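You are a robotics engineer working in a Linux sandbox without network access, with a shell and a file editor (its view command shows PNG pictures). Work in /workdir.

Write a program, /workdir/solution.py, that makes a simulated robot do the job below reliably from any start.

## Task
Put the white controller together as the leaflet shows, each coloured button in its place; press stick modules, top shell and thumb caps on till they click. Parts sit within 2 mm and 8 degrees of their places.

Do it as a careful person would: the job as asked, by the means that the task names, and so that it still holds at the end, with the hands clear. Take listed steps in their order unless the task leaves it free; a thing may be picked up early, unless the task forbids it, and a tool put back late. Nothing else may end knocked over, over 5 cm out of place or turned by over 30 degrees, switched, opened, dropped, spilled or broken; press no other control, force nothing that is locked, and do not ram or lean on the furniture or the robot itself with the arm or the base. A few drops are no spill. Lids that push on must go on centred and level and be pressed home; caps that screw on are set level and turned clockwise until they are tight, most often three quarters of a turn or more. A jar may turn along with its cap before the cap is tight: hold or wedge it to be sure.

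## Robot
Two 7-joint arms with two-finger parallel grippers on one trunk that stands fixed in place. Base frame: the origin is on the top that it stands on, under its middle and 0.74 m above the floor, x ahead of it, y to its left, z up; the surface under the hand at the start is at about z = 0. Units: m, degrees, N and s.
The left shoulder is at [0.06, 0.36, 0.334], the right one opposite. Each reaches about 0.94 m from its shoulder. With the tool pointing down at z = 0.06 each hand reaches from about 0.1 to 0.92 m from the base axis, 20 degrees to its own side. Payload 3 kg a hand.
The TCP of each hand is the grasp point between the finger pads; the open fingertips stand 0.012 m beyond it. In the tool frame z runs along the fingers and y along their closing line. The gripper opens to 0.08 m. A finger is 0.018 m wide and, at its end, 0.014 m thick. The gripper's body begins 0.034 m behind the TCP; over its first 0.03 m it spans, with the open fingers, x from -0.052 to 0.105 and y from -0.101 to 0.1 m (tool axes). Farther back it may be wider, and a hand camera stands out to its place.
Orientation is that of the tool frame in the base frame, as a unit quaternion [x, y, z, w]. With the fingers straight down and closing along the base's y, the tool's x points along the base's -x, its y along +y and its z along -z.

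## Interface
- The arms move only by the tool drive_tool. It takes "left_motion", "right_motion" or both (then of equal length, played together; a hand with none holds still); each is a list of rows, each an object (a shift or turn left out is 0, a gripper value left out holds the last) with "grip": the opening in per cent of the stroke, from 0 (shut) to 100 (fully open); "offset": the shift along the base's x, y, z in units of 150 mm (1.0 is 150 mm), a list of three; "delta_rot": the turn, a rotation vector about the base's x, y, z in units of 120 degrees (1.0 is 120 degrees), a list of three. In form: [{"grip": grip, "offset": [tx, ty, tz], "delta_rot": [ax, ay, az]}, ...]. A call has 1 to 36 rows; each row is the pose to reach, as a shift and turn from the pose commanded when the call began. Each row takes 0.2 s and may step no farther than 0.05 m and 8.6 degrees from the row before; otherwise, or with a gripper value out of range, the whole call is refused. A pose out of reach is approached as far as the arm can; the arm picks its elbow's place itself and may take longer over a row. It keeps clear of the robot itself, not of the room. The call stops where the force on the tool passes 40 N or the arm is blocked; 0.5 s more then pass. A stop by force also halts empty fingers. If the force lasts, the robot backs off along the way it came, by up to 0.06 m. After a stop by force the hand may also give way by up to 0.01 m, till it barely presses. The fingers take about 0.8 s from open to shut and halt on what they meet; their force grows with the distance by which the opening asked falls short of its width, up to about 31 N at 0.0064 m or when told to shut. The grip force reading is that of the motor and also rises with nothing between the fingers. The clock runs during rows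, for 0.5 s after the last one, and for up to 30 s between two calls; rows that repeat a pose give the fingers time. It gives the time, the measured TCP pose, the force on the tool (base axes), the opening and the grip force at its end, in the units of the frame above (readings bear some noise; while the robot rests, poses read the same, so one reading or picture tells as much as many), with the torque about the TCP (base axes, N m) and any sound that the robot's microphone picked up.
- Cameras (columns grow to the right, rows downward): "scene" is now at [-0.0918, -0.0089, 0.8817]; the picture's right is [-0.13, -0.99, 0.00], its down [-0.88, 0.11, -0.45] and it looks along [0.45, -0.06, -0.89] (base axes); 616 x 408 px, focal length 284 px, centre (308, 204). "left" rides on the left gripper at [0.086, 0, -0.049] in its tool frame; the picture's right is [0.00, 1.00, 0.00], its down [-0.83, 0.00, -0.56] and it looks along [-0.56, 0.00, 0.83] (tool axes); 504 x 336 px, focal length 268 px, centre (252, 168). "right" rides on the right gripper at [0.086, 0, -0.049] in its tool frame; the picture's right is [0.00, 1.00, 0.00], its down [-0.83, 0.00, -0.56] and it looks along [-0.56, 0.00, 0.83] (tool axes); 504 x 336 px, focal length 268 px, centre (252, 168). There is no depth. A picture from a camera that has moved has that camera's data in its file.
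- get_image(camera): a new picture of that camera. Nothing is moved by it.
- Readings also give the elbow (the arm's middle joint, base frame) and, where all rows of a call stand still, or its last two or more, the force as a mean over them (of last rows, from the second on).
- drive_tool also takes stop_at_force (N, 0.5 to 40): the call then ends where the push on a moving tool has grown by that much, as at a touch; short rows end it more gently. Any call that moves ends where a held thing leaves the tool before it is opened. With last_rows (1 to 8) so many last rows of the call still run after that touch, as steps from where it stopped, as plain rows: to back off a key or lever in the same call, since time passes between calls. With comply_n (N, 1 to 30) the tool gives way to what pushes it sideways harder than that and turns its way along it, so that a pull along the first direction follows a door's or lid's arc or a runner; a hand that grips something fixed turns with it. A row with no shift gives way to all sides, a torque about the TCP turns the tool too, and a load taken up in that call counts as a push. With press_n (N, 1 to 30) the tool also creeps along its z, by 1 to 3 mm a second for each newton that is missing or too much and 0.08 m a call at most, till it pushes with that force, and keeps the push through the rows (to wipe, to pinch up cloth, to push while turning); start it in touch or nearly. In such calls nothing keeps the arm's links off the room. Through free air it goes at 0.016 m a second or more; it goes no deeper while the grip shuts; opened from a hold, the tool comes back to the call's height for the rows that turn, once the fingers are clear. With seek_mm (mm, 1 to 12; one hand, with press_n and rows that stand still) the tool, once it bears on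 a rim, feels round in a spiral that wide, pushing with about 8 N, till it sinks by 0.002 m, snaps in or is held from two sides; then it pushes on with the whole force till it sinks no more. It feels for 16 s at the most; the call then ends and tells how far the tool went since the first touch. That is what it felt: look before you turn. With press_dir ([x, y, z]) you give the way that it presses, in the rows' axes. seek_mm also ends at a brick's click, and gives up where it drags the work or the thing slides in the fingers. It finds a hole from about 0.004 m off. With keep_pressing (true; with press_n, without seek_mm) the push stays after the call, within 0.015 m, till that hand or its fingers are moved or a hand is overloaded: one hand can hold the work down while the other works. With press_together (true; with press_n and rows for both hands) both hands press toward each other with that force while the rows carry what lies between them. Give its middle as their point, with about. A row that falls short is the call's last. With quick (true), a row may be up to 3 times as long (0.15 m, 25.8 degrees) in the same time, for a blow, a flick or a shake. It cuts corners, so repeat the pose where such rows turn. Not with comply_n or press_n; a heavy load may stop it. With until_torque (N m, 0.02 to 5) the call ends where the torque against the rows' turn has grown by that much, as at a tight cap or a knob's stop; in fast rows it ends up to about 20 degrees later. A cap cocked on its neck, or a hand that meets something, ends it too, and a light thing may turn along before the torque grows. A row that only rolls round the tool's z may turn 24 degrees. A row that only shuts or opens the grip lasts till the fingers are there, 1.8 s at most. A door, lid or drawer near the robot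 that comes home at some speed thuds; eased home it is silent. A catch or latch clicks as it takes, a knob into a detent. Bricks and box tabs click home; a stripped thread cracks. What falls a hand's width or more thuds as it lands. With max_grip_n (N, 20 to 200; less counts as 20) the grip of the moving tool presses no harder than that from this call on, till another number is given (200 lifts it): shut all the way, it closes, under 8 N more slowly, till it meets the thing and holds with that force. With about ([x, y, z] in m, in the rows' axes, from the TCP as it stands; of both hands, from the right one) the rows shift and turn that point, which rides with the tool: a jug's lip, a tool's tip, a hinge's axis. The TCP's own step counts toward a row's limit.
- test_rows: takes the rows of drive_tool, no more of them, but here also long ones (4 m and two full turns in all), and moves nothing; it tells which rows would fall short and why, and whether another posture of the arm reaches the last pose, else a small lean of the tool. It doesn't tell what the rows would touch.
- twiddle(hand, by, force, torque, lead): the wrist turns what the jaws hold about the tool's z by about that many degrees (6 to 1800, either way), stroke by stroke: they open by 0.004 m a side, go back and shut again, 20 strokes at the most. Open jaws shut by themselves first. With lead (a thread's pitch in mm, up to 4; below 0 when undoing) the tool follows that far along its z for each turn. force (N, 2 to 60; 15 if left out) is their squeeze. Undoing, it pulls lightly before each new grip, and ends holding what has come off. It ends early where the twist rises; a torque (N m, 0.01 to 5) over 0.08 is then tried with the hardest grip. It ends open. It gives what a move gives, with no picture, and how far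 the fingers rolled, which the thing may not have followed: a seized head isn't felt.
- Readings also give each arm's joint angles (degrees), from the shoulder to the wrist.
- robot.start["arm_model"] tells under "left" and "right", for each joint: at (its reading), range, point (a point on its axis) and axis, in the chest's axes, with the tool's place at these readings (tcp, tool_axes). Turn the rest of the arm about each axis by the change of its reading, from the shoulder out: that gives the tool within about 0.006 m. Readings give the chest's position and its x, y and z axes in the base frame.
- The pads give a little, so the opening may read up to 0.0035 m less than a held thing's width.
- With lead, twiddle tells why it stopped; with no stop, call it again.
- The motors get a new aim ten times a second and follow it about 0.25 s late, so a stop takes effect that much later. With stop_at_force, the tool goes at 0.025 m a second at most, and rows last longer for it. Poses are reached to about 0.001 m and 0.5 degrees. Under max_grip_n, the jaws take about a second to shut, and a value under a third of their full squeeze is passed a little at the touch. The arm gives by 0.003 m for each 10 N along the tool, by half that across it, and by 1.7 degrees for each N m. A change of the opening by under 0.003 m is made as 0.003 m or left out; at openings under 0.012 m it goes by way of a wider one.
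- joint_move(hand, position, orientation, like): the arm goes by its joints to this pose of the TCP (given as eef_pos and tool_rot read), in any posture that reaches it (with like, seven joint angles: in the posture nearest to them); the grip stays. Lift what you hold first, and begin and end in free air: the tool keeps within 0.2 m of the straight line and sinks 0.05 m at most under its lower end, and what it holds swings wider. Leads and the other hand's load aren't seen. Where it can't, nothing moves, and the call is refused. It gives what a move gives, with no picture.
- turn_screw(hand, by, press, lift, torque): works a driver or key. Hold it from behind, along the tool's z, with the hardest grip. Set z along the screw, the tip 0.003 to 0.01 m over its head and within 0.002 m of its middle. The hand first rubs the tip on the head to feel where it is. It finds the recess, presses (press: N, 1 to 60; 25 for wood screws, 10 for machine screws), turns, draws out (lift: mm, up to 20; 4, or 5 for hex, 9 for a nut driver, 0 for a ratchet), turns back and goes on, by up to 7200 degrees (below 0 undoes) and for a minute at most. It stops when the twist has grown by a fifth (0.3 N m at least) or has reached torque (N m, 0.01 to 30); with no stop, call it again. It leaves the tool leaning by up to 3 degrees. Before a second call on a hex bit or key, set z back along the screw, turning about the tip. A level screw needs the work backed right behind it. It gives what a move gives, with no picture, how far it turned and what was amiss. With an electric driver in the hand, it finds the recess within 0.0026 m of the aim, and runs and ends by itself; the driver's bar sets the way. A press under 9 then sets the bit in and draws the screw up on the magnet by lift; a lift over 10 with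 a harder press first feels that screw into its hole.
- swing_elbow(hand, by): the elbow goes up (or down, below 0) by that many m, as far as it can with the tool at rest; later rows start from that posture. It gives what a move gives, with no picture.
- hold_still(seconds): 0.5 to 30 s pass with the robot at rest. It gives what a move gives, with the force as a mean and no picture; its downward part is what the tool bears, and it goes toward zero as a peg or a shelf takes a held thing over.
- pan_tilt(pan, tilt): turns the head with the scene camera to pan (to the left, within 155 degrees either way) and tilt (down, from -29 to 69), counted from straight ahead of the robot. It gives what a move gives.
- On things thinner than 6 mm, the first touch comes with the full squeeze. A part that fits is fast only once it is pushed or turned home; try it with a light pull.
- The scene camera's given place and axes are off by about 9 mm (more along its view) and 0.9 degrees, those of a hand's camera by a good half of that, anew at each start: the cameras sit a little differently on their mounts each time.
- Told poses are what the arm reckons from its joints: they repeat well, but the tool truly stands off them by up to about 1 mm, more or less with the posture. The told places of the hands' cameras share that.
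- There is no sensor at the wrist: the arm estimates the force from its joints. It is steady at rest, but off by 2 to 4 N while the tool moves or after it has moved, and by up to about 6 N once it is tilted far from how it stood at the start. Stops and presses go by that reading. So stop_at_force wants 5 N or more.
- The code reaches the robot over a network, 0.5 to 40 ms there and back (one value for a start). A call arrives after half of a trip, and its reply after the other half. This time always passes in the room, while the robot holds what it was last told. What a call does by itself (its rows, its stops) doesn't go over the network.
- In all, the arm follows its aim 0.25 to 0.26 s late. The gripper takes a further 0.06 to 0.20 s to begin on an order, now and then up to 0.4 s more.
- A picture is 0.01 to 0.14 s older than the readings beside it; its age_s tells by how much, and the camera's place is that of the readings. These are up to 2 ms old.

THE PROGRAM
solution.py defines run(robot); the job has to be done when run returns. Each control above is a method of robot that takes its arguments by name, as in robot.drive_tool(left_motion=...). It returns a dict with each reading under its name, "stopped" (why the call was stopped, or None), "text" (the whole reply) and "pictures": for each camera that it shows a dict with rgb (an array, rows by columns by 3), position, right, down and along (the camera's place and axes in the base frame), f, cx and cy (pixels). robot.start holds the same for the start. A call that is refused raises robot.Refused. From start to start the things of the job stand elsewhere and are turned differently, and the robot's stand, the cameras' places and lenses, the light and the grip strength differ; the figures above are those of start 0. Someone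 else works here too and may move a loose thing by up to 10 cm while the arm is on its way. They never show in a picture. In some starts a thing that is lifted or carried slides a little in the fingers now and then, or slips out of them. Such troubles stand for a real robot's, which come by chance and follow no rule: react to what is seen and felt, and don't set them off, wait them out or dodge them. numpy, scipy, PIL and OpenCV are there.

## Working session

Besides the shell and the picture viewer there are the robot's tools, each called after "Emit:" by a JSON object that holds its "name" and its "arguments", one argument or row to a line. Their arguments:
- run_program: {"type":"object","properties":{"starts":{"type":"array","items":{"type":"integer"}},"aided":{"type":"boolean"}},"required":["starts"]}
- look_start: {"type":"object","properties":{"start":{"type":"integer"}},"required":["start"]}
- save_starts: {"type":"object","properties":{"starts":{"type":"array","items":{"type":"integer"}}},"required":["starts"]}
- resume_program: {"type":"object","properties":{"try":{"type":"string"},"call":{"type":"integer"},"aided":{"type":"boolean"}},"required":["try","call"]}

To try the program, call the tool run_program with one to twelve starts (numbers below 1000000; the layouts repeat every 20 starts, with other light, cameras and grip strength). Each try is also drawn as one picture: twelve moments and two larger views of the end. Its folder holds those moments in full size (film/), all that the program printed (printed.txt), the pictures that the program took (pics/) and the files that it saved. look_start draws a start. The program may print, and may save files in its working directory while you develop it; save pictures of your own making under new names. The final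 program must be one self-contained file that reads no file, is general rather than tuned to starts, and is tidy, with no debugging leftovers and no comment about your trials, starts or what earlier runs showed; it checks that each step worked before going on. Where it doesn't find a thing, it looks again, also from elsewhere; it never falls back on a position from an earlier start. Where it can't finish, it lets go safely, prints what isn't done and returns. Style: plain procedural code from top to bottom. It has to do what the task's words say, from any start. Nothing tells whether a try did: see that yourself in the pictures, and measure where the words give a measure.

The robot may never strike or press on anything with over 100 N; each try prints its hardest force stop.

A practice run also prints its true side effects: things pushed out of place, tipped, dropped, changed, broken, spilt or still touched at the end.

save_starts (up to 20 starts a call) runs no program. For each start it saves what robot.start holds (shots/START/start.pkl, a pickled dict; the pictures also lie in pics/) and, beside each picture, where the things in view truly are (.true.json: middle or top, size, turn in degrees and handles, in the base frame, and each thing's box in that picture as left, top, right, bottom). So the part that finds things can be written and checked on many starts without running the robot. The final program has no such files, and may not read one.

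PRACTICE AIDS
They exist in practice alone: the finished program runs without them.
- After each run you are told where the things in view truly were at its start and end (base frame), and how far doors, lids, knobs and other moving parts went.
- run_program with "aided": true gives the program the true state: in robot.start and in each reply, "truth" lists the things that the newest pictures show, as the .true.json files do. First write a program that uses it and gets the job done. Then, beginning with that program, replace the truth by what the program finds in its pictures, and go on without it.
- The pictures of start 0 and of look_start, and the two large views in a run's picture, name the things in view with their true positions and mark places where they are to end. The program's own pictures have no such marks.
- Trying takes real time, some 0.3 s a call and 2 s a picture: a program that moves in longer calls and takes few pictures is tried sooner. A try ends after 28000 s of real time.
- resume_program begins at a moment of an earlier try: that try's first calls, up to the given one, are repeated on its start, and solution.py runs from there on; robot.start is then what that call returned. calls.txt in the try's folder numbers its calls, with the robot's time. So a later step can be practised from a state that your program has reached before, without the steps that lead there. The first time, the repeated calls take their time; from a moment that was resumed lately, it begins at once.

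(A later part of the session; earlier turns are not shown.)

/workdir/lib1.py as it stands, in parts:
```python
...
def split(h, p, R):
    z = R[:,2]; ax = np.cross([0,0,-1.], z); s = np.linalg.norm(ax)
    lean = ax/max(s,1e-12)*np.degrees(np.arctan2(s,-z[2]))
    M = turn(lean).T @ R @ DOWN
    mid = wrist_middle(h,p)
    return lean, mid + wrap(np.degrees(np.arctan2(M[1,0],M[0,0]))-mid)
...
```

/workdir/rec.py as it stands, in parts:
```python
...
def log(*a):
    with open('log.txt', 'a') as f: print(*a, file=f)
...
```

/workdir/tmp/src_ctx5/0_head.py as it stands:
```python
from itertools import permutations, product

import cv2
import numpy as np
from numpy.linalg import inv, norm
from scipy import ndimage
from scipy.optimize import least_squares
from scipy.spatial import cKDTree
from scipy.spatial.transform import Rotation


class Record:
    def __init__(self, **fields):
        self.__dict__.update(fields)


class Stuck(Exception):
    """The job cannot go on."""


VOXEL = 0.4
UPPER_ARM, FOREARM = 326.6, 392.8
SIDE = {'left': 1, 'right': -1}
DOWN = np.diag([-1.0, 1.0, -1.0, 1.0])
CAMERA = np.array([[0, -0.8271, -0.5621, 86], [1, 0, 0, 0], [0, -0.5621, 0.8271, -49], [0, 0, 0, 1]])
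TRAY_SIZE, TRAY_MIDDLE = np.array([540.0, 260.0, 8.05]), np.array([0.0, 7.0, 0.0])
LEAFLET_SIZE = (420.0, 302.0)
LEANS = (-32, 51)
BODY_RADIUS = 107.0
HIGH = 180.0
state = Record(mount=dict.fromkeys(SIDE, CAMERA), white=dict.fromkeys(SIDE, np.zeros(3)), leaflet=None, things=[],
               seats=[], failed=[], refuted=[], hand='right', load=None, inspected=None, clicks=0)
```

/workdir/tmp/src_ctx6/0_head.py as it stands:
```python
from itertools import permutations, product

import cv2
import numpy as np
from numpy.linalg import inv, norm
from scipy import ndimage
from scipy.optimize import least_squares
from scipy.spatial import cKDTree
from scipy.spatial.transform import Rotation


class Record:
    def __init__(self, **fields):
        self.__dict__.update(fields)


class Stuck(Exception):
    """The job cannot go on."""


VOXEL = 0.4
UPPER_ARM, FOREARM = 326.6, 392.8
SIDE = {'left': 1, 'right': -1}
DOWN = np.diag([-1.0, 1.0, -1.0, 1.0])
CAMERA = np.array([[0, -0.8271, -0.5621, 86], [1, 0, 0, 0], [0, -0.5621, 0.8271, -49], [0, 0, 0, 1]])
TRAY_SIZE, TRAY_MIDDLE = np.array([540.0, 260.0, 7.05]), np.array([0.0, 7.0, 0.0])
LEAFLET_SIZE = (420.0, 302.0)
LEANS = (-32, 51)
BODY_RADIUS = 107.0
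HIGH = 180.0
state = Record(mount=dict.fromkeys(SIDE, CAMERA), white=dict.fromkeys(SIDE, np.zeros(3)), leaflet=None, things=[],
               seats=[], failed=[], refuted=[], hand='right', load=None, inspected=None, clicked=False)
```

```bash
cd /workdir && cat exp/board.py; python - <<'EOF'
import glob,re
for f in sorted(glob.glob('runs/02[4-8]_start*/log.txt')):
    L=open(f).read().splitlines(); name=None
    for i,l in enumerate(L):
        if l.startswith('  plan '): name=l.split()[1]; plan=l
        if l.startswith('  taken') and name=='board':
            g=lambda l:(re.search(r'\[([-\d. ]*)\] err',l).group(1).split(),re.search(r'F (\[.*?\])',l).group(1),'STOP' if 'stopped' in l else '')
            a=g(L[i-2]); out=''
            for m in L[i+1:i+14]:
                if m.startswith('  held'): out=re.sub(r'\s+',' ',m); break
                if m.split()[0] in('LOST','DROP'): out=m; break
            print(f[5:-8].ljust(12),L[i-1].split()[1],plan.split()[3][:3],' '.join(a[0]).ljust(18),a[1].ljust(19),a[2],l.split()[-1],out)
EOF
```

```text
def experiment():
    thing=[t for t in state.things if t.kind.name=='board'][0]; kind=thing.kind
    for hand,tip,offset in (('right',-0.6,26),('right',-0.6,0),('right',0.9,20),('left',0.9,20),('left',-0.6,20),('left',0.9,0)):
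        for _ in range(2):
            level=flat(*thing.pose[:3,3],yaw_of(thing.pose))
            opts=[(strain(hand,level@h),k,h) for k,h in enumerate(flat(0,0,0,turn-90)@tool_at((o,0,tip+12),0) for turn in (90,270) for o in (offset,-offset))]
            hold=min(opts,key=lambda o:(round(min(o[0],99)),o[1]))[2]
            plan=Record(hand=hand,thing=thing,width=46.3,gap=56.3,tool=level@hold,held=inv(hold),turn=None)
            if _==0 and not inspect(plan): raise Stuck('not seen')
        log('TRY',hand,tip,offset,state.reading['t'])
        if not grasp(plan): continue
        log('grip force',state.reading[hand+'_gripper_force'])
        for k in range(3):
            if holding(hand): shift(hand,z=12,step=25)
            if holding(hand): shift(hand,x=20,step=25); shift(hand,x=-20,step=25)
            if holding(hand): move(hand,nudged(state.aim[hand],np.array([0,0,0,0,0,-20.])),state.aim[hand])
            if holding(hand): shift(hand,z=-12,step=25)
            if holding(hand): sits_firm([photo(hand)])
        log('STILL' if holding(hand) else 'LOST',state.reading['t'])
        if holding(hand): shift(hand,z=-10,step=3,stop_at_force=7)
        let_go(hand,56.3)
    raise Stuck('end')
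024_start13  r dir 274.4 220.2 19.2   [-1.7, -0.8, 3.8]    45.1  held 0.61 [ 0.02 0. -0. ] [-0.03 0.01 0.02]
024_start14  r dir 273. 229.8 19.2    [0.3, 1.4, 2.0]      45.2  held 0.57 [ 0.05 0.01 -0.06] [ 0.28 0.04 -0.02]
024_start16  r dir 272.6 230.5 19.3   [-0.6, -0.8, -0.1]   45.1  held 0.58 [ 0.08 -0.03 -0.13] [-0.26 0.03 -0.02]
024_start17  r dir 277.2 200. 19.1    [0.1, -1.0, 6.3]     45.2  held 0.50 [-0.09 -0.05 -0.14] [-0. -0.2 0.02]
025_start20  r mov 273.6 226.7 19.3   [2.5, -0.9, 2.9]     45.2 
025_start20  r mov 276.1 221.9 19.4   [3.0, -2.8, 2.3]     45.2  held 0.50 [-0.02 -0.05 0.09] [-0.15 -0.13 -0.02]
025_start20  r dir 282.6 245.7 19.4   [1.9, 0.0, 2.0]      45.2  held 0.51 [-0.08 -0.06 0.06] [-0.26 -0.07 -0.01]
025_start22  r dir 273.1 230.1 19.2   [0.0, 0.0, 0.6]      45.2  held 0.62 [-0.02 0.01 0.03] [ 0.17 -0.03 -0. ]
025_start23  r dir 290.7 240.9 19.6   [1.4, -1.7, 5.3]     45.2  held 0.62 [ 0.1 0.02 -0.13] [0.25 0.09 0.04]
025_start24  r dir 238.5 150.1 19.1   [0.1, -0.5, 1.8]     45.2  held 0.57 [ 0. 0. -0.03] [-0.14 0.01 -0.06]
025_start25  r dir 272.9 190.3 19.3   [0.1, -0.3, 2.9]     45.1  held 0.52 [-0.28 0.05 -0.1 ] [-0.26 -0.2 -0.06]
025_start26  r dir 273.8 229.7 19.4   [-0.8, -0.1, 3.4]    45.5  held 0.63 [ 0.02 -0.01 -0.05] [ 0.09 0.06 -0.02]
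025_start27  r dir 279.6 206.8 19.7   [0.8, -0.2, 2.8]    STOP 45.2  held 0.58 [-0.25 0. -0.16] [-0.79 -0.07 0. ]
025_start29  r dir 273.3 230.7 19.2   [1.4, -1.4, 5.1]     45.4  held 0.48 [ 0.06 0.01 -0.25] [-0.01 0. 0.07]
025_start30  r dir 267.8 237.2 19.2   [-2.0, -1.9, 7.0]    45.0  held 0.56 [-0.28 0.05 0.01] [-0.44 0.05 -0.07]
025_start31  r dir 216.2 183. 19.2    [-1.1, -0.8, 4.0]    45.3  held 0.51 [ 0.15 -0.01 -0.34] [-0.66 -0.05 0.07]
025_start38  r mov 233.5 211.3 19.2   [0.1, -0.8, 2.8]     44.9  held 0.52 [ 0.21 0.01 -0.11] [-0.15 0.14 0.1 ]
025_start38  r dir 233.8 224.4 19.3   [-1.4, -0.3, 1.8]    45.2  held 0.53 [ 0.05 0.08 -0.41] [-0.45 0.3 0.09]
025_start39  r dir 210.1 159.3 19.2   [0.3, 0.2, 0.6]      45.2  held 0.42 [ 0.12 -0.04 -0.13] [-0.48 -0.08 -0.04]
026_start8   r dir 272.8 191. 19.3    [-0.1, 0.5, 0.3]     45.1   DROP board 40 28
027_start1   l dir 272.8 89.4 19.4    [0.3, -0.9, 0.9]     44.9  held 0.52 [ 0.04 -0.04 -0.06] [-0.13 -0.05 -0.04]
028_start0   r mov 273.1 225.6 19.1   [0.4, -0.8, 0.6]     45.1  held 0.55 [ 0.15 0.01 -0.06] [-0.12 0.09 0.12]
028_start0   r dir 287.5 246.2 18.8   [-0.9, -5.2, 7.1]    45.1  held 0.56 [ 0.08 0.04 -0.31] [-1.1 0.07 0.06]
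028_start12  r dir 265.3 151.5 19.4   [0.0, -0.1, 2.1]     45.2  held 0.54 [ 0.05 0.02 -0.16] [-0.48 -0.04 -0.03]
028_start13  r dir 274.5 220.4 19.4   [-1.5, -1.3, 2.8]    45.1   DROP board 12 12
028_start13  r mov 338.3 43.9 33.5    [-0.5, 0.4, 0.8]     45.3  held 0.45 [-0.08 -0.03 -0.07] [ 0.09 -0.15 0.05]
028_start13  r dir 278.3 228.3 19.2   [-0.2, -0.3, 2.7]    45.1  held 0.62 [ 0.04 0.01 -0.1 ] [-0.26 0.05 -0.01]
028_start14  r dir 273.1 230. 19.3    [-1.8, 0.8, 0.7]     45.2   LOST
028_start14  r dir 272.7 233.7 19.    [-0.2, 0.4, -0.8]    45.2   LOST
028_start14  r mov 302.4 158.7 23.1   [-0.8, 0.5, -1.5]    45.2  held 0.56 [-0.1 0.01 0.03] [0.16 0.06 0.04]
028_start14  r dir 316.8 222.3 19.2   [-1.5, 1.5, 0.0]     45.2  held 0.55 [-0.01 -0.01 0.04] [ 0.16 -0.02 0. ]
028_start14  r mov 338.4 31.6 32.5    [-1.7, 0.1, 0.7]     47.6  held 0.26 [ 0. 0.32 -0.02] [-0.02 0.12 -0.36]
028_start16  r dir 272.9 230.1 19.4   [-0.7, -0.9, 1.1]    45.1  held 0.58 [ 0.03 -0.01 0.01] [-0.08 -0.01 -0.04]
028_start17  r dir 278. 199. 19.4     [0.6, 0.4, 2.5]      45.2   LOST
028_start17  r dir 269.7 150.7 22.8   [1.7, -0.5, 2.6]     45.2   LOST
028_start17  r mov 292.1 157.7 25.5   [1.3, -1.0, 1.7]     44.5  held 0.34 [ 0.12 0.06 -0.01] [-0. 0.1 -0.13]
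028_start17  r dir 276.6 227.9 19.3   [0.9, -0.7, 3.0]     45.2  held 0.50 [-0.01 0.01 -0.09] [-0.05 -0.08 0.04]
028_start2   r dir 273.2 229.8 19.4   [0.2, -2.4, 4.9]     45.1  held 0.59 [ 0.06 0.02 -0.05] [-0.14 -0. 0.02]
028_start4   r dir 239.1 149.7 19.2   [-0.7, -1.2, 5.7]    45.1   DROP board 40 28
028_start4   r dir 410.3 34.3 19.2    [0.6, -2.0, 2.3]     45.1  held 0.52 [-0.04 0.01 -0.06] [0.08 0.03 0.04]
028_start5   r dir 273.9 229.5 19.3   [0.6, -1.4, 3.0]     45.1  held 0.56 [ 0.1 0.05 -0.18] [0.11 0.11 0.07]
028_start6   r dir 274.2 229.7 19.6   [-0.2, -0.4, -0.1]   45.2  held 0.54 [ 0.05 0.15 -0.36] [0.24 0.21 0.21]
```

```bash
cd /workdir && ls && wc -l src/*.py && cat src/0_head.py src/a_geom.py
```

```text
audit.py
ba.py
cal.pkl
cal0.npy
dev.py
drops.py
ed.py
elb.py
exp
gaps.py
lg.sh
lib0.py
lib1.py
m1.py
m2.py
m3.py
mk.sh
mount008.npy
mount009.npy
pics
q.py
rec.py
resume.py
rg.sh
runs
shots
solution.py
src
start0
sweep.py
t0.py
t1.py
t10.py
t11.py
t12.py
t13.py
t14.py
t15.py
t16.py
t17.py
t18.py
t19.py
t2.py
t20.py
t21.py
t22.py
t23.py
t24.py
t25.py
t3.py
t4.py
t5.py
t6.py
t7.py
t8.py
t9.py
tmp
tools.py
v.py
   35 src/0_head.py
  134 src/a_geom.py
   27 src/b_models.py
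   36 src/b_parts.py
  168 src/c_fit.py
  181 src/d_arm.py
  237 src/e_see.py
  257 src/f_plan.py
  505 src/g_act.py
  102 src/h_job.py
 1682 total
from contextlib import suppress
from functools import partial
from itertools import accumulate, permutations, product

import cv2
import numpy as np
from numpy.linalg import inv, norm, pinv
from scipy import ndimage
from scipy.optimize import least_squares
from scipy.spatial import cKDTree
from scipy.spatial.transform import Rotation


class Record:
    def __init__(self, **fields):
        self.__dict__.update(fields)


class Stuck(Exception):
    """The job cannot go on."""


VOXEL = 0.4
UPPER_ARM, FOREARM = 326.6, 392.8
SIDE = {'left': 1, 'right': -1}
DOWN = np.diag([-1.0, 1.0, -1.0, 1.0])
CAMERA = np.array([[0, -0.8271, -0.5621, 86], [1, 0, 0, 0], [0, -0.5621, 0.8271, -49], [0, 0, 0, 1]])
TRAY_SIZE, TRAY_MIDDLE = np.array([540.0, 260.0, 7.05]), np.array([0.0, 7.0, 0.0])
LEAFLET_SIZE = (420.0, 302.0)
LEANS = (-32, 51)
BODY_RADIUS = 107.0
HIGH = 180.0
SLOWLY = (3, 3, 3, 2, 2, 2, 1.5, 1.5)
state = Record(mount=dict.fromkeys(SIDE, CAMERA), white=dict.fromkeys(SIDE, np.zeros(3)), leaflet=None, things=[],
               seats=[], failed=[], refuted=[], hand='right', load=None, inspected=None, clicked=False, misses=0)
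# ---------------------------------------------------------------- geometry

def frame(position=(0, 0, 0), rotvec=(0, 0, 0)):
    """A 4 x 4 pose from a shift (mm) and a rotation vector (degrees)."""
    pose = np.eye(4)
    pose[:3, :3] = cv2.Rodrigues(np.radians(np.asarray(rotvec, float)))[0]
    pose[:3, 3] = position
    return pose


def flat(x, y, z=0.0, yaw=0.0):
    return frame((x, y, z), (0, 0, yaw))


def apply(pose, points):
    return np.asarray(points, float) @ pose[:3, :3].T + pose[:3, 3]


def rotvec_of(pose):
    return Rotation.from_matrix(pose[:3, :3]).as_rotvec(degrees=True)


def yaw_of(pose):
    return np.degrees(np.arctan2(pose[1, 0] - pose[0, 1], pose[0, 0] + pose[1, 1]))


def tilt_of(pose):
    return np.degrees(np.arccos(np.clip(pose[2, 2], -1, 1)))


def heading(vector):
    return np.degrees(np.arctan2(vector[1], vector[0]))


def wrap(angle, period=360.0):
    return (angle + period / 2) % period - period / 2


def unit(vectors):
    return vectors / np.maximum(norm(vectors, axis=-1, keepdims=True), 1e-9)


def nudged(pose, change, pivot=(0, 0, 0)):
    """The pose shifted by change[:3] and turned by change[3:6] about one of its own points, in the outer axes."""
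    centre = apply(pose, pivot)
    return frame(centre + change[:3], change[3:6]) @ frame(-centre) @ pose


# ---------------------------------------------------------------- shapes of the parts

def rounded(corners):
    """The outline through corners (x, y, radius), listed anticlockwise."""
    corners = np.array(corners, float)
    points = []
    for before, (x, y, radius), after in zip(np.roll(corners, 1, 0), corners, np.roll(corners, -1, 0)):
        into, out = unit(np.array([x, y]) - before[:2]), unit(after[:2] - [x, y])
        bend = wrap(heading(out) - heading(into))
        inward = np.sign(bend) * np.array([-into[1], into[0]])
        centre = [x, y] - into * radius * np.tan(np.radians(abs(bend)) / 2) + inward * radius
        for share in np.linspace(0, 1, int(abs(bend) / 10) + 2 if radius else 1):
            angle = np.radians(heading(-inward) + share * bend)
            points.append(centre + radius * np.array([np.cos(angle), np.sin(angle)]))
    points = np.array(points)
    return points[norm(points - np.roll(points, 1, 0), axis=1) > 0.02]


def circle(radius, x=0.0, y=0.0):
    angles = np.linspace(0, 2 * np.pi, 40, endpoint=False)
    return np.c_[x + radius * np.cos(angles), y + radius * np.sin(angles)]


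def box(width, depth, x=0.0, y=0.0, yaw=0.0, radius=0.0):
    points = rounded([(i * width / 2, j * depth / 2, radius) for i, j in ((1, -1), (1, 1), (-1, 1), (-1, -1))])
    return points @ flat(0, 0, 0, yaw)[:2, :2].T + [x, y]


def cross(reach, half, x=0.0):
    arm = np.array([[reach, -half], [reach, half], [half, half]])
    return np.vstack([arm @ flat(0, 0, 0, yaw)[:2, :2].T for yaw in (0, 90, 180, 270)]) + [x, 4 if x else 0]


def inset(outline, by):
    along = unit(unit(np.roll(outline, -1, 0) - outline) + unit(outline - np.roll(outline, 1, 0)))
    return outline + by * np.c_[-along[:, 1], along[:, 0]]


def ribs(x, y, span, length, low, high, yaw=0.0):
    """The four ribs of a square socket, their middles span apart."""
    return [(box(1.5, length, *apply(flat(x, y, 0, yaw + side), (span / 2, 0, 0))[:2], yaw + side), low, high)
            for side in (0, 90, 180, 270)]


def edge_samples(solid, spacing):
    """Rows of point, tangent, the normals of the two faces that meet there, and whether they meet sharply."""
    outline, low, high, rise, bevel = (*solid, 0.0, 0.0)[:5]
    sides = unit(np.roll(outline, -1, 0) - outline) @ [[0, -1, 0], [1, 0, 0]]
    up = np.tile([0.0, 0.0, 1.0], (len(outline), 1))
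    slopes = unit(sides * rise + up * bevel)
    rims = [(outline, low, sides, -up), (inset(outline, bevel), high, slopes if rise else sides, up)]
    rows = []
    for rim, z, first, second in rims + ([(outline, high - rise, sides, slopes)] if rise else []):
        loop = np.c_[np.vstack([rim, rim[:1]]), np.full(len(rim) + 1, z)]
        lengths = np.r_[0, np.cumsum(norm(np.diff(loop, axis=0), axis=1))]
        for s in np.arange(spacing / 2, lengths[-1], spacing):
            k = np.searchsorted(lengths, s) - 1
            tangent = unit(loop[k + 1] - loop[k])
            rows.append(np.r_[loop[k] + tangent * (s - lengths[k]), tangent, first[k], second[k], first[k] @ second[k] < 0.8])
    for corner, side, before in zip(outline, sides, np.roll(sides, 1, 0)):
        for z in np.arange(low + 0.9, high - rise - 0.5, spacing) if high - low > 2.5 else ():
            rows.append(np.r_[corner, z, 0, 0, 1, side, before, side @ before < 0.8])
    return np.array(rows)


def build(solids, spacing=1.0):
    """Edge samples, a voxel grid, points inside and sparse points on the outside of a part made of prisms: (outline, low,
    high), and for a bevelled top also the bevel's height and width. Clockwise outlines are holes."""
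    rows = np.vstack([edge_samples(solid, spacing) for solid in solids])
    least, most = rows[:, :3].min(0), rows[:, :3].max(0)
    grid = np.zeros(((most - least + 2) / VOXEL).astype(int)[::-1], np.uint8)
    for solid in solids:
        outline, low, high, rise, bevel = (*solid, 0.0, 0.0)[:5]
        filled = cv2.contourArea(outline.astype(np.float32), True) > 0
        for z, layer in zip(least[2] - 1 + VOXEL * np.arange(len(grid)), grid):
            if low - VOXEL / 2 <= z <= high + VOXEL / 2:
                cut = inset(outline, np.interp(z, [high - rise, high], [0, bevel])) if rise else outline
                cv2.fillPoly(layer, [np.round((cut - least[:2] + 1) / VOXEL * 16).astype(np.int32)], int(filled), shift=4)
    grid = ndimage.binary_erosion(grid)
    cells = np.argwhere(grid)[:, ::-1]
    tops = np.argwhere(grid[:-1, ::10, ::10] & ~grid[1:, ::10, ::10])[:, ::-1] * [10, 10, 1] * VOXEL + least - 1
    corners = rows[np.unique(np.round(rows[:, :3] / 2), axis=0, return_index=True)[1], :3]
    return Record(points=rows[:, :3], tangents=rows[:, 3:6], first=rows[:, 6:9], second=rows[:, 9:12], sharp=rows[:, 12] > 0,
                  grid=grid, corner=least - 1, inside=np.random.default_rng(0).choice(cells, 80) * VOXEL + least - 1,
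                  sparse=np.vstack([corners, tops]), middle=(least + most) / 2, size=most - least,
                  radius=norm((most - least)[:2]) / 2)
```

```bash
cd /workdir && cat src/g_act.py
```

```text
# ---------------------------------------------------------------- travelling and looking

def raised(hand, pose, height):
    lowest = apply(pose, corners_of(blocks_with_load(opening(hand))))[:, 2].min()
    return frame((0, 0, max(0, height - lowest))) @ pose


def at_ease(hand, pose):
    """An upright tool pose near this one, well within reach and well away from the leaflet."""
    numbers = tool_numbers(hand, pose)
    local = apply(inv(state.base), numbers[:3])
    span = (apply(state.base, (local[0], min(local[1], 50), 0)) - shoulder(hand))[:2]
    position = np.r_[shoulder(hand)[:2] + unit(span) * np.clip(norm(span), 420, 680), 130]
    middle = easy_yaw(hand, position)
    return tool_at(position, np.clip(numbers[6], middle - 135, middle + 135))


def ways_to(hand, goal):
    """Ways up, across and down to the goal: a cost, the poses, and the leg that is gone by the joints, if any."""
    start = state.aim[hand]
    height = 8 + max([points_of(thing)[:, 2].max() for thing in state.things if thing is not state.load] + [35])
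    by_joints = 1.0 if state.load else -1.5 if max(start[2, 3], goal[2, 3]) > HIGH else 0.5
    crossings = ((0, None), (50, None), (35, 2), (80, 2), (130, 2))
    ends = [[pose, at_ease(hand, pose)] if pose[2, 3] < HIGH else [pose] for pose in (start, goal)]
    for first, last, (rise, leg) in product(*ends, crossings):
        cost = rise / 100 + 0.35 * (first is not start) + 0.35 * (last is not goal) + (by_joints if leg else 0)
        yield cost, [start] + [raised(hand, pose, height + rise) for pose in (start, first, last, goal)] + [goal], leg


def way_trouble(hand, way, leg, blocks, cloud):
    """A cost for coming near things or the arm's limits on the way, and for an elbow that has strayed at its end."""
    angles, trouble = np.array(state.reading[hand + '_joint angles']), 0.0
    for k, (first, last) in enumerate(zip(way, way[1:])):
        if k == leg:
            end = follow(hand, joints_for(hand, last)[2], last)
            postures = np.linspace(angles, end, 3 + int(abs(end - angles).max() / 6))[1:]
            poses = [arm_at(hand, posture)[0] for posture in postures]
        else:
            poses = [] if np.allclose(first, last, atol=0.01) else way_between(hand, first, last, 25)
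            postures = list(accumulate(poses, partial(follow, hand), initial=angles))[1:]
        for angles, pose in zip(postures, poses):
            trouble += posture_trouble(hand, angles)
            if 0 < k < 4:
                trouble += 3 * max(0, 1 - room(pose, blocks, cloud) / (15 if k == leg else 6))
    return trouble + max(0, abs(angles[2]) - 15) / 10


def glide(hand, way, grip):
    """Go through the poses, pausing at each. True if the tool got to the last one."""
    poses = []
    for first, last in zip([state.aim[hand]] + way, way):
        if not np.allclose(first, last, atol=0.01):
            poses += way_between(hand, first, last, 25 if state.load else 40) + [last]
    return drive(hand, poses + way[-1:], grip)


def travel(hand, goal, grip=None):
    """Go to the goal by the clearest way. True if the tool got there."""
    cloud, blocks = obstacles(), blocks_with_load(max(opening(hand), grip or 0))
    cost, (way, leg) = cheapest(ways_to(hand, goal), lambda *way: (way_trouble(hand, *way, blocks, cloud), way), 0.1)
    log('  way %.1f' % cost, 'joints' if leg else 'rows', [round(pose[2, 3]) for pose in way], 'j3 %.0f' % state.reading[hand + '_joint angles'][2])  #dev
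    clear = not leg or glide(hand, way[1:leg + 1], grip) and (swing(hand, way[leg + 1]) or not state.reading.get('stopped'))
    arrived = clear and glide(hand, way[leg + 1 if leg else 1:], grip)
    if not arrived and (not state.load or holding(hand)):
        state.failed.append((hand, goal))
    return arrived


def park(hand):
    travel(hand, tool_at((500, 420, 420) if hand == 'left' else (640, -270, 420), -45 * SIDE[hand]), 80)


def use(hand):
    if state.hand != hand:
        park(state.hand)
    state.hand = hand


def look(hand, target, yaw, lean, distance):
    use(hand)
    travel(hand, viewing_pose(target, yaw, lean, distance), 80)
    return photo(hand)


def two_views(hand, pose, lift, grip=None):
    """Pictures from beside and above the tool pose and from straight above it; None if the hand did not get there."""
    near, cloud, gap = frame((0, 0, lift)) @ pose, obstacles(), max(opening(hand), grip or 0)
    steps = apply(flat(0, 0, 0, tool_numbers(hand, pose)[6]),
                  [(40, 0, 28), (15, 35, 28), (15, -35, 28), (-15, 30, 28), (-15, -30, 28), (0, 0, 40)])
    limit = max(8, pose_cost(hand, near, 0, cloud) + 2)
    far = min((frame(step) @ near for step in steps), key=lambda far: max(pose_cost(hand, far, gap, cloud), limit))
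    if travel(hand, far, grip):
        first = photo(hand)
        if move(hand, frame((0, 0, 28)) @ near, near, step=15, rest=2):
            return [first, photo(hand)]
    if not state.load or holding(hand):
        state.failed.append((hand, pose))
    return None


def survey(variant):
    """Pictures of the whole table from above; each variant takes them from other places."""
    x, y = ((350, 0), (300, 60), (410, -60), (290, -30))[variant % 4]
    rows = {'right': (-320, -190, -60), 'left': (210, 70)}
    state.robot.tag = 'survey'  #dev
    return [look(hand, (max(x, 350 if abs(row) > 300 else 0), row + y, 7), -90 * SIDE[hand], 30, 270)
            for hand in sorted(SIDE, key=lambda hand: hand != state.hand) for row in rows[hand]]


def close_views():
    """Pictures of the assembly from three sides."""
    state.robot.tag = 'close'  #dev
    target = apply(state.things[0].pose, (0, -13, 15))
    return [look(state.hand, target, -yaw * SIDE[state.hand], lean, 160) for yaw, lean in ((0, 0), (90, 30), (170, 0))]


def open_seats():
    return [seat for seat in state.seats if not seat.filled]


def find_loose_parts(views, close=()):
    """Find all the parts that are still to be put in; if the one wanted next is not on the table, it may have fallen
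    onto the assembly, which the close views show."""
    wanted = [seat.kind for seat in open_seats()]
    state.things, state.inspected = [thing for thing in state.things if thing.seated], None
    found = find_parts(views, wanted, state.things)
    sure = [thing for thing in found if thing.kind is wanted[0] and thing.score > 0.45]
    if close and len(sure) < wanted.count(wanted[0]):
        stray = find_stray(wanted[0], close)
        log('  stray', stray.kind.name, middle_of(stray), 'tilt %.0f score %.2f' % (tilt_of(stray.pose), stray.score))  #dev
        if stray.score > 0.3:
            found = [thing for thing in found if thing.kind is not stray.kind or thing in sure] + [stray]
    for thing in found:
        state.things.append(Record(kind=thing.kind, pose=thing.pose, seated=False))
        log('  found', thing.kind.name, middle_of(thing), 'tilt %.0f score %.2f' % (tilt_of(thing.pose), thing.score))  #dev


def inspect(plan):
    """Look closely at the part that the plan is to take. False if it is not there."""
    hand, thing, shape = plan.hand, plan.thing, plan.thing.kind.shape
    use(hand)
    state.inspected = None
    tips, heights = apply(plan.tool, corners_of(hand_blocks(plan.gap)))[:, 2].min(), points_of(thing)[:, 2]
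    state.robot.tag = 'pick'  #dev
    views = two_views(hand, plan.tool, heights.max() + max(0, state.base[2, 3] - heights.min()) + 8 - tips, plan.gap)
    if not views:
        return True
    if is_stray(thing):
        seen = match_anyhow(thing.kind, views, middle_of(thing), 6, [thing.pose])
    else:
        seen = match_at(thing.kind, views, middle_of(thing), 12, 1.0 if shape.radius < 40 else 2.0, [thing.pose])
    log('  seen', thing.kind.name, middle_of(seen), 'moved', middle_of(seen) - middle_of(thing), 'tilt %.1f yaw %.0f score %.2f' % (tilt_of(seen.pose), yaw_of(seen.pose), seen.score))  #dev
    if seen.score < 0.27:
        state.refuted.append(thing)
        return False
    thing.pose, state.inspected = seen.pose, thing
    if tilt_of(seen.pose) < 0.1:
        pose = fit_pose(shape, views, seen.pose, [1, 1, 1.2, 0, 0, 8], SLOWLY)[0]
        thing.pose = flat(*pose[:2, 3], seen.pose[2, 3], yaw_of(pose))
    return True


# ---------------------------------------------------------------- keeping track of the assembly

def cover_of(thing):
    """What may hide a part of the assembly."""
    return [other for other in state.things if (other.seated or other is state.load) and other is not thing]


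def fit_seated(thing, views, pose, spread, reaches=(3, 2, 1.5)):
    return fit_pose(thing.kind.shape, views, pose, spread, reaches, cover_of(thing))


def blend(thing, pose, gain, along):
    """Take the thing that part of the way to a measured pose, and those others along with it."""
    change = gain * np.r_[(pose - thing.pose)[:2, 3], 0, 0, 0, wrap(yaw_of(pose) - yaw_of(thing.pose))]
    change = nudged(thing.pose, change) @ inv(thing.pose)
    for other in along:
        other.pose = change @ other.pose


def follow_assembly(views, radius):
    """Measure where the assembly is, looking for it within the radius. Gives its outer shell's pose as seen, or None."""
    seated = [thing for thing in state.things if thing.seated]
    shell = [thing for thing in seated if thing.kind.name.endswith('shell')][-1]
    tries = [nudged(shell.pose, [0, 0, z, 0, 0, yaw]) for z in (-0.7, 0.7) for yaw in np.linspace(-1, 1, 11) * radius / 3]
    guesses = scan(shell.kind.shape, views, tries, radius, 1 + radius / 60, 300, cover_of(shell))[:3]
    fits = [fit_seated(shell, views, start, [1.5, 1.5, 1, 0, 0, 1]) for start in [shell.pose] + [pose for _, pose in guesses]]
    pose, match = max(fits, key=lambda fit: fit[1] * (1.15 if fit is fits[0] else 1))
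    log('  assembly %.2f' % match, (pose - shell.pose)[:3, 3], '%.2f' % (yaw_of(pose) - yaw_of(shell.pose)))  #dev
    if match < 0.3:
        return None
    blend(shell, pose, 1 if norm((pose - shell.pose)[:2, 3]) > 1.5 else 0.6, seated)
    return pose


def realign(seat, views):
    """Measure where the seat is. Gives how far from the place so reckoned it shows, or None if it is not seen."""
    carrier, pose = carrier_of(seat), follow_assembly(views, 12)
    if seat.kind.name == 'cap':
        return None if pose is None else np.zeros(3)
    if seat.parent:
        pose, match = fit_seated(carrier, views, carrier.pose, [1.5, 1.5, 1, 0, 0, 0.7])
        log('  carrier', carrier.kind.name, '%.2f' % match, (pose - carrier.pose)[:3, 3], '%.2f' % (yaw_of(pose) - yaw_of(carrier.pose)))  #dev
        if match < 0.22:
            return None
        blend(carrier, pose, 0.45, carried_by(carrier))
    return None if pose is None else (pose - carrier.pose)[:3, 3]


# ---------------------------------------------------------------- handling

def settle(hand, goal, tolerance=0.4):
    """Take up what the arm is short of the goal."""
    for share in (1, 0.7, 0.7):
        miss = goal[:3, 3] - tool_pose(hand)[:3, 3]
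        if norm(miss[:2]) < tolerance and abs(miss[2]) < 0.8 or not shift(hand, *np.clip(miss * share, -2, 2), stop_at_force=8):
            break


def squeeze_for(width):
    return width - 8 if width > 18 else 0.0


def holding(hand):
    return opening(hand) > squeeze_for(state.load.width) + 1.5


def let_go(hand, gap):
    drive(hand, [state.aim[hand]] * 2, gap)
    state.load = None
    shift(hand, z=12, step=4)


def reach_down(plan):
    """Bring the open fingers down beside the part, beside a thin one until they touch the floor. True if they are there."""
    hand, tool = plan.hand, plan.tool
    elsewhere = norm(rotvec_of(inv(state.aim[hand]) @ tool)) > 8 or norm((state.aim[hand] - tool)[:2, 3]) > 4
    if elsewhere and not travel(hand, frame((0, 0, 30)) @ tool, plan.gap):
        return False
    move(hand, frame((0, 0, state.aim[hand][2, 3] - tool[2, 3])) @ tool, grip=plan.gap, rest=1)
    if move(hand, frame((0, 0, 5)) @ tool, step=5, stop_at_force=8):
        settle(hand, frame((0, 0, 5)) @ tool, 0.6)
        shift(hand, z=-6.5 if plan.thing.kind.patch[2] < 4 else -5, step=1.7, stop_at_force=8)
    return norm((tool_pose(hand) - tool)[:3, 3]) < 2.7


def fit_held(views, held, spread, reaches):
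    """The share of edges matched and the pose in the tool of the part in the hand."""
    def placed(values, view):
        return inv(state.mount[view.camera]) @ nudged(held, values, shape.middle)

    shape = state.load.kind.shape
    values, match = fit_edges(shape, views, placed, spread, reaches)
    return match, nudged(held, values, shape.middle)


def grasp(plan):
    """Take the part, see how it shows between the fingers and lift it a little. True if it is in the hand."""
    hand, thing = plan.hand, plan.thing
    state.inspected = None
    if reach_down(plan):
        miss = (inv(plan.tool) @ tool_pose(hand))[:3, 3]
        if not drive(hand, [state.aim[hand]] * 2, squeeze_for(plan.width)):
            shift(hand, z=0.7, grip=squeeze_for(plan.width), rest=3)
        state.load, thing.width, thing.held = thing, plan.width, frame(-miss * [1, 0, 1]) @ plan.held
        if holding(hand) and opening(hand) < plan.width + 2:
            state.robot.tag = 'grasp'  #dev
            views = [photo(hand)]
            thing.match, thing.shown = max((fit_held(views, flat(x, 0) @ thing.held, [1, 0.5, 0.1, 0.3, 0.3, 1], (4, 3, 2, 1.5))
                                            for x in (0, -1.5, 1.5)), key=lambda fit: fit[0])
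            log('  taken %.2f' % thing.match, (thing.shown - thing.held)[:3, 3], 'gap %.1f' % opening(hand))  #dev
            if thing.match > 0.35 and norm((thing.shown - thing.held)[:3, 3]) > 3:
                thing.held = thing.shown
            shift(hand, z=10, step=4)
            state.misses = 0
            return True
    log('  GRASP FAILED', (tool_pose(hand) - plan.tool)[:3, 3], opening(hand))  #dev
    state.failed.append((hand, plan.tool))
    state.misses += 1
    let_go(hand, plan.gap)
    return False


def sits_firm(views):
    """True if the part shows in the fingers as it did before; otherwise its new place there is estimated."""
    thing = state.load
    match, shown = fit_held(views, thing.shown, [0.7, 0.5, 0.1, 0.3, 0.3, 1], (3, 2, 1.5))
    log('  held %.2f' % match, (shown - thing.shown)[:3, 3], rotvec_of(shown @ inv(thing.shown)))  #dev
    if match > 0.6 * thing.match and norm((shown - thing.shown)[:3, 3]) < 1.1:
        return True
    starts = [nudged(thing.shown, [x, 0, z, 0, pitch, 0]) for x, z, pitch in product((-3, 0, 3), (0, 3, 6), (-12, 0, 12))]
    thing.match, shown = max((fit_held(views, start, [2, 0.5, 1, 1, 6, 1], (6, 4, 3, 2, 1.5)) for start in starts),
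                             key=lambda fit: fit[0])
    log('  SLID %.2f' % thing.match, (shown - thing.shown)[:3, 3], rotvec_of(shown @ inv(thing.shown)))  #dev
    if thing.match > 0.25:
        thing.held = thing.shown = shown
    return False


def put_down(hand):
    """Stand the held part at a free place, or else where it came from."""
    thing = state.load
    for _ in range(3):
        tool = plan_put_down(hand, thing, thing.held, thing.width + 8, free_spots(thing), obstacles())[1]
        tool = thing.pose @ inv(thing.held) if tool is None else tool
        log('  put down', tool_numbers(hand, tool), 'tilt', tilt_of(tool @ thing.held))  #dev
        state.robot.tag = 'put'  #dev
        if travel(hand, frame((0, 0, 12)) @ tool) and sits_firm([photo(hand)]) or not holding(hand):
            break
    kept = holding(hand)
    if kept:
        points = apply(state.aim[hand], np.vstack([apply(thing.held, thing.kind.shape.sparse), corners_of(hand_blocks(0))]))
        shift(hand, z=(floor_at(points) - points[:, 2]).max() + 0.2, step=2, stop_at_force=7)
    thing.pose = tool_pose(hand) @ thing.held
    if tilt_of(thing.pose) < 25:
        thing.pose = flat(*thing.pose[:2, 3], floor_at(thing.pose[:3, 3]), yaw_of(thing.pose))
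    let_go(hand, thing.width + 8)
    shift(hand, z=15)
    return kept


def drag(hand, tool, way):
    """Draw a part that cannot be gripped where it lies a little way, under the shut fingertips."""
    use(hand)
    log('  DRAG', tool_numbers(hand, tool), way)  #dev
    if travel(hand, frame((0, 0, 12)) @ tool, 0):
        shift(hand, z=-20, step=2, stop_at_force=6)
        shift(hand, *way, step=2, press_n=6)
        state.aim[hand] = tool_pose(hand)
        shift(hand, z=25, step=8)


def press(hand, forces):
    """Push down, harder each time, until there is a click."""
    for force in forces:
        if not state.clicked:
            shift(hand, z=-3 - force / 3, step=1, stop_at_force=force)


def push_in(hand, seat, goal):
    """Lower the held part into its seat, feeling for the way in if it meets a rim. True if it went down."""
    def height():
        return tool_pose(hand)[2, 3] - goal[2, 3]

    kind = seat.kind
    shift(hand, z=-height() - 3, step=0.8, stop_at_force=8)
    say(hand, 'touch', goal)  #dev
    if kind.seeks and height() > seat.proud + kind.clicks / 2 and holding(hand):
        drive(hand, [state.aim[hand]] * 2, press_n=9, seek_mm=3)
        state.aim[hand] = tool_pose(hand)
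        log('  SEEK', (tool_pose(hand) - goal)[:3, 3])  #dev
        if norm((tool_pose(hand) - goal)[:2, 3]) > 3.2:
            return False
    if kind.clicks and height() < seat.proud + 0.5 and holding(hand):
        press(hand, (18, 26))
    return kind.clicks and state.clicked or height() < seat.proud - kind.clicks / 2


def insert(plan, seat):
    """Put the held part in its seat and let go. False if it is still in the hand or was lost."""
    hand, thing, kind = plan.hand, plan.thing, plan.thing.kind
    state.robot.tag = 'hover'  #dev
    views = two_views(hand, seat_pose(seat) @ plan.turn @ inv(thing.held), kind.entry + 12)
    if not views or not holding(hand) or kind.shape.radius < 40 and realign(seat, views) is None:
        return False
    goal = seat_pose(seat) @ plan.turn @ inv(thing.held)
    if room(frame((0, 0, 1)) @ goal, hand_blocks(plan.width), obstacles()) < -1:
        return False
    goal = frame(getattr(state, 'inject', lambda: (0, 0, 0))()) @ goal  #dev
    state.clicked = False
    for nudge in [(0, 0)] * 2 + list(circle(1.3)[[0, 20, 7, 27, 13, 33]]):
        if not holding(hand) or not sits_firm(views):
            return False
        above = frame((*nudge, kind.entry + 1.5)) @ goal
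        move(hand, above, step=6, stop_at_force=8)
        settle(hand, above)
        say(hand, 'above', above)  #dev
        if push_in(hand, seat, goal):
            thing.pose = seat_pose(seat) @ plan.turn
            let_go(hand, plan.width + 5)
            return True
        shift(hand, z=goal[2, 3] + kind.entry + 3 - state.aim[hand][2, 3], step=3, rest=2)
        state.robot.tag = 'retry'  #dev
        views = [photo(hand)]
    return False


def check_seated(hand, thing, seat, tool):
    """Look at the part in its seat and note its pose. Gives that pose in the seat's frame, or None if it is not seen."""
    state.robot.tag = 'check'  #dev
    views = two_views(hand, tool, max(0, points_of(thing)[:, 2].max() + 20 - tool[2, 3]), 60)
    if not views:
        return None
    bias = None if thing.kind.name == 'top shell' else realign(seat, views)
    turn = round(yaw_of(inv(seat_pose(seat)) @ thing.pose) / thing.kind.period) * thing.kind.period
    home = frame((0, 0, 0) if bias is None else bias) @ seat_pose(seat) @ flat(0, 0, 0, turn)
    fits = [fit_seated(thing, views, frame((0, 0, z)) @ home, [1.5, 1.5, 1.5, 4, 4, 8], SLOWLY) for z in (0, 2.5)]
    pose, match = fits[fits[1][1] > 1.25 * fits[0][1]]
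    off = inv(home) @ pose
    log('  CHECK', thing.kind.name, '%.2f' % match, off[:3, 3], rotvec_of(off), state.clicked, '%.2f %.2f' % (fits[0][1], fits[1][1]))  #dev
    thing.pose = seat_pose(seat) @ flat(0, 0, 0, turn) @ off
    return off if match > 0.22 else None


def press_home(hand, thing, seat, tool):
    """Push a part that is in place but has not clicked with the closed fingertips."""
    top = thing.kind.shape.points[:, 2].max()
    for x, y in seat.press_at:
        above = tool_at(apply(thing.pose, (x, y, top + 24)), tool_numbers(hand, tool)[6])
        if not state.clicked and travel(hand, above, 0):
            shift(hand, z=-16, step=2, stop_at_force=8)
            press(hand, (24, 33))
            shift(hand, z=12, step=4)


def confirm(hand, thing, seat):
    """True if the part that was put in has clicked or is seen to sit right; one yet to click is pressed home first."""
    tool, put, clicks = thing.pose @ inv(thing.held), inv(seat_pose(seat)) @ thing.pose, seat.kind.clicks
    off = None if clicks and state.clicked else check_seated(hand, thing, seat, tool)
    if off is not None and clicks and norm(off[:2, 3]) < 2.5:
        press_home(hand, thing, seat, tool)
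        off = None if state.clicked else check_seated(hand, thing, seat, tool)
    if clicks and state.clicked:
        thing.pose = seat_pose(seat) @ put
        return True
    if off is None or norm(off[:2, 3]) > 2.5 or off[2, 3] > (0.8 if clicks else 2) or tilt_of(off) > 7.5:
        return False
    if seat.kind.period > 15 and abs(yaw_of(off)) > 5.5:
        return False
    thing.pose = seat_pose(seat) @ put @ flat(*off[:2, 3] / 2, 0, yaw_of(off) / 2)
    return True


def carry_out(plan, seat):
    """Take the part and put it in its seat or down elsewhere. False if something went otherwise than planned."""
    hand, thing, stray = plan.hand, plan.thing, is_stray(plan.thing)
    if not grasp(plan):
        return False
    if plan.turn is not None and not stray and insert(plan, seat):
        if confirm(hand, thing, seat):
            thing.seated, seat.filled = True, thing
        return True
    if holding(hand):
        return put_down(hand) and plan.turn is None and not stray
    log('  LOST')  #dev
    thing.pose = tool_pose(hand) @ thing.held
    let_go(hand, plan.gap)
    return False


def all_in_place(views):
    """True if the parts that lie loosely on the board still show in their seats; the seats of others count as open."""
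    uncovered = [seat for seat in state.seats if seat.filled and seat.parent and not seat.kind.clicks
                 and len(carried_by(seat.filled)) == 1 and open_seats()[0].kind.name != 'cap']
    for seat in uncovered:
        thing = seat.filled
        pose, match = fit_seated(thing, views, thing.pose, [1, 1, 1, 4, 4, 2])
        log('  in place', thing.kind.name, '%.2f %.2f' % (match, colour_match(thing.kind, views, pose)), (pose - thing.pose)[:3, 3], '%.1f' % tilt_of(pose))  #dev
        if match < 0.2 or norm((pose - thing.pose)[:3, 3]) > 3 or tilt_of(pose) > 10:
            thing.seated, seat.filled = False, None
    return all(seat.filled for seat in uncovered)


def look_again(variant):
    """Look the whole table over, and the assembly closely."""
    views = survey(variant)
    follow_assembly(views, 100)
    close = close_views()
    realign(open_seats()[0], close)
    find_loose_parts(views, close)
    loose = [thing for thing in state.things if not thing.seated]
    if len(loose) == len(open_seats()) and not any(map(is_stray, loose)) and not all_in_place(close):
        find_loose_parts(views, close)


def take_step(seat):
    """Do the next thing that helps to fill the seat. False after a mishap."""
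    if seat.steps == 0: log('STEP', seat.kind.name, 't=%.0f' % state.reading['t'])  #dev
    if seat.kind.name == 'top shell' and seat.steps == 0:
        views = close_views()
        realign(seat, views)
        return all_in_place(views)
    plan = choose_plan(seat)
    if plan: log('  plan', plan.thing.kind.name, plan.hand, 'direct' if plan.turn is not None else 'move', tool_numbers(plan.hand, plan.tool), plan.gap)  #dev
    if not plan: log('  NO PLAN')  #dev
    if plan and state.misses < 3:
        return carry_out(plan, seat) if state.inspected is plan.thing and plan.hand == state.hand else inspect(plan)
    state.misses = 0
    stroke = wanted_for(seat) and plan_drag(plan.thing if plan else wanted_for(seat)[0])
    if stroke:
        drag(*stroke)
    return False


def assemble():
    """Fill the seats in their order; after each mishap, look everything over again."""
    while open_seats():
        seat = open_seats()[0]
        if not take_step(seat):
            seat.mishaps += 1
            look_again(seat.mishaps)
        seat.steps += 1
        if not seat.filled and (seat.mishaps > 10 or seat.steps > 50):
            raise Stuck('the ' + seat.kind.name + ' could not be put in')
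```

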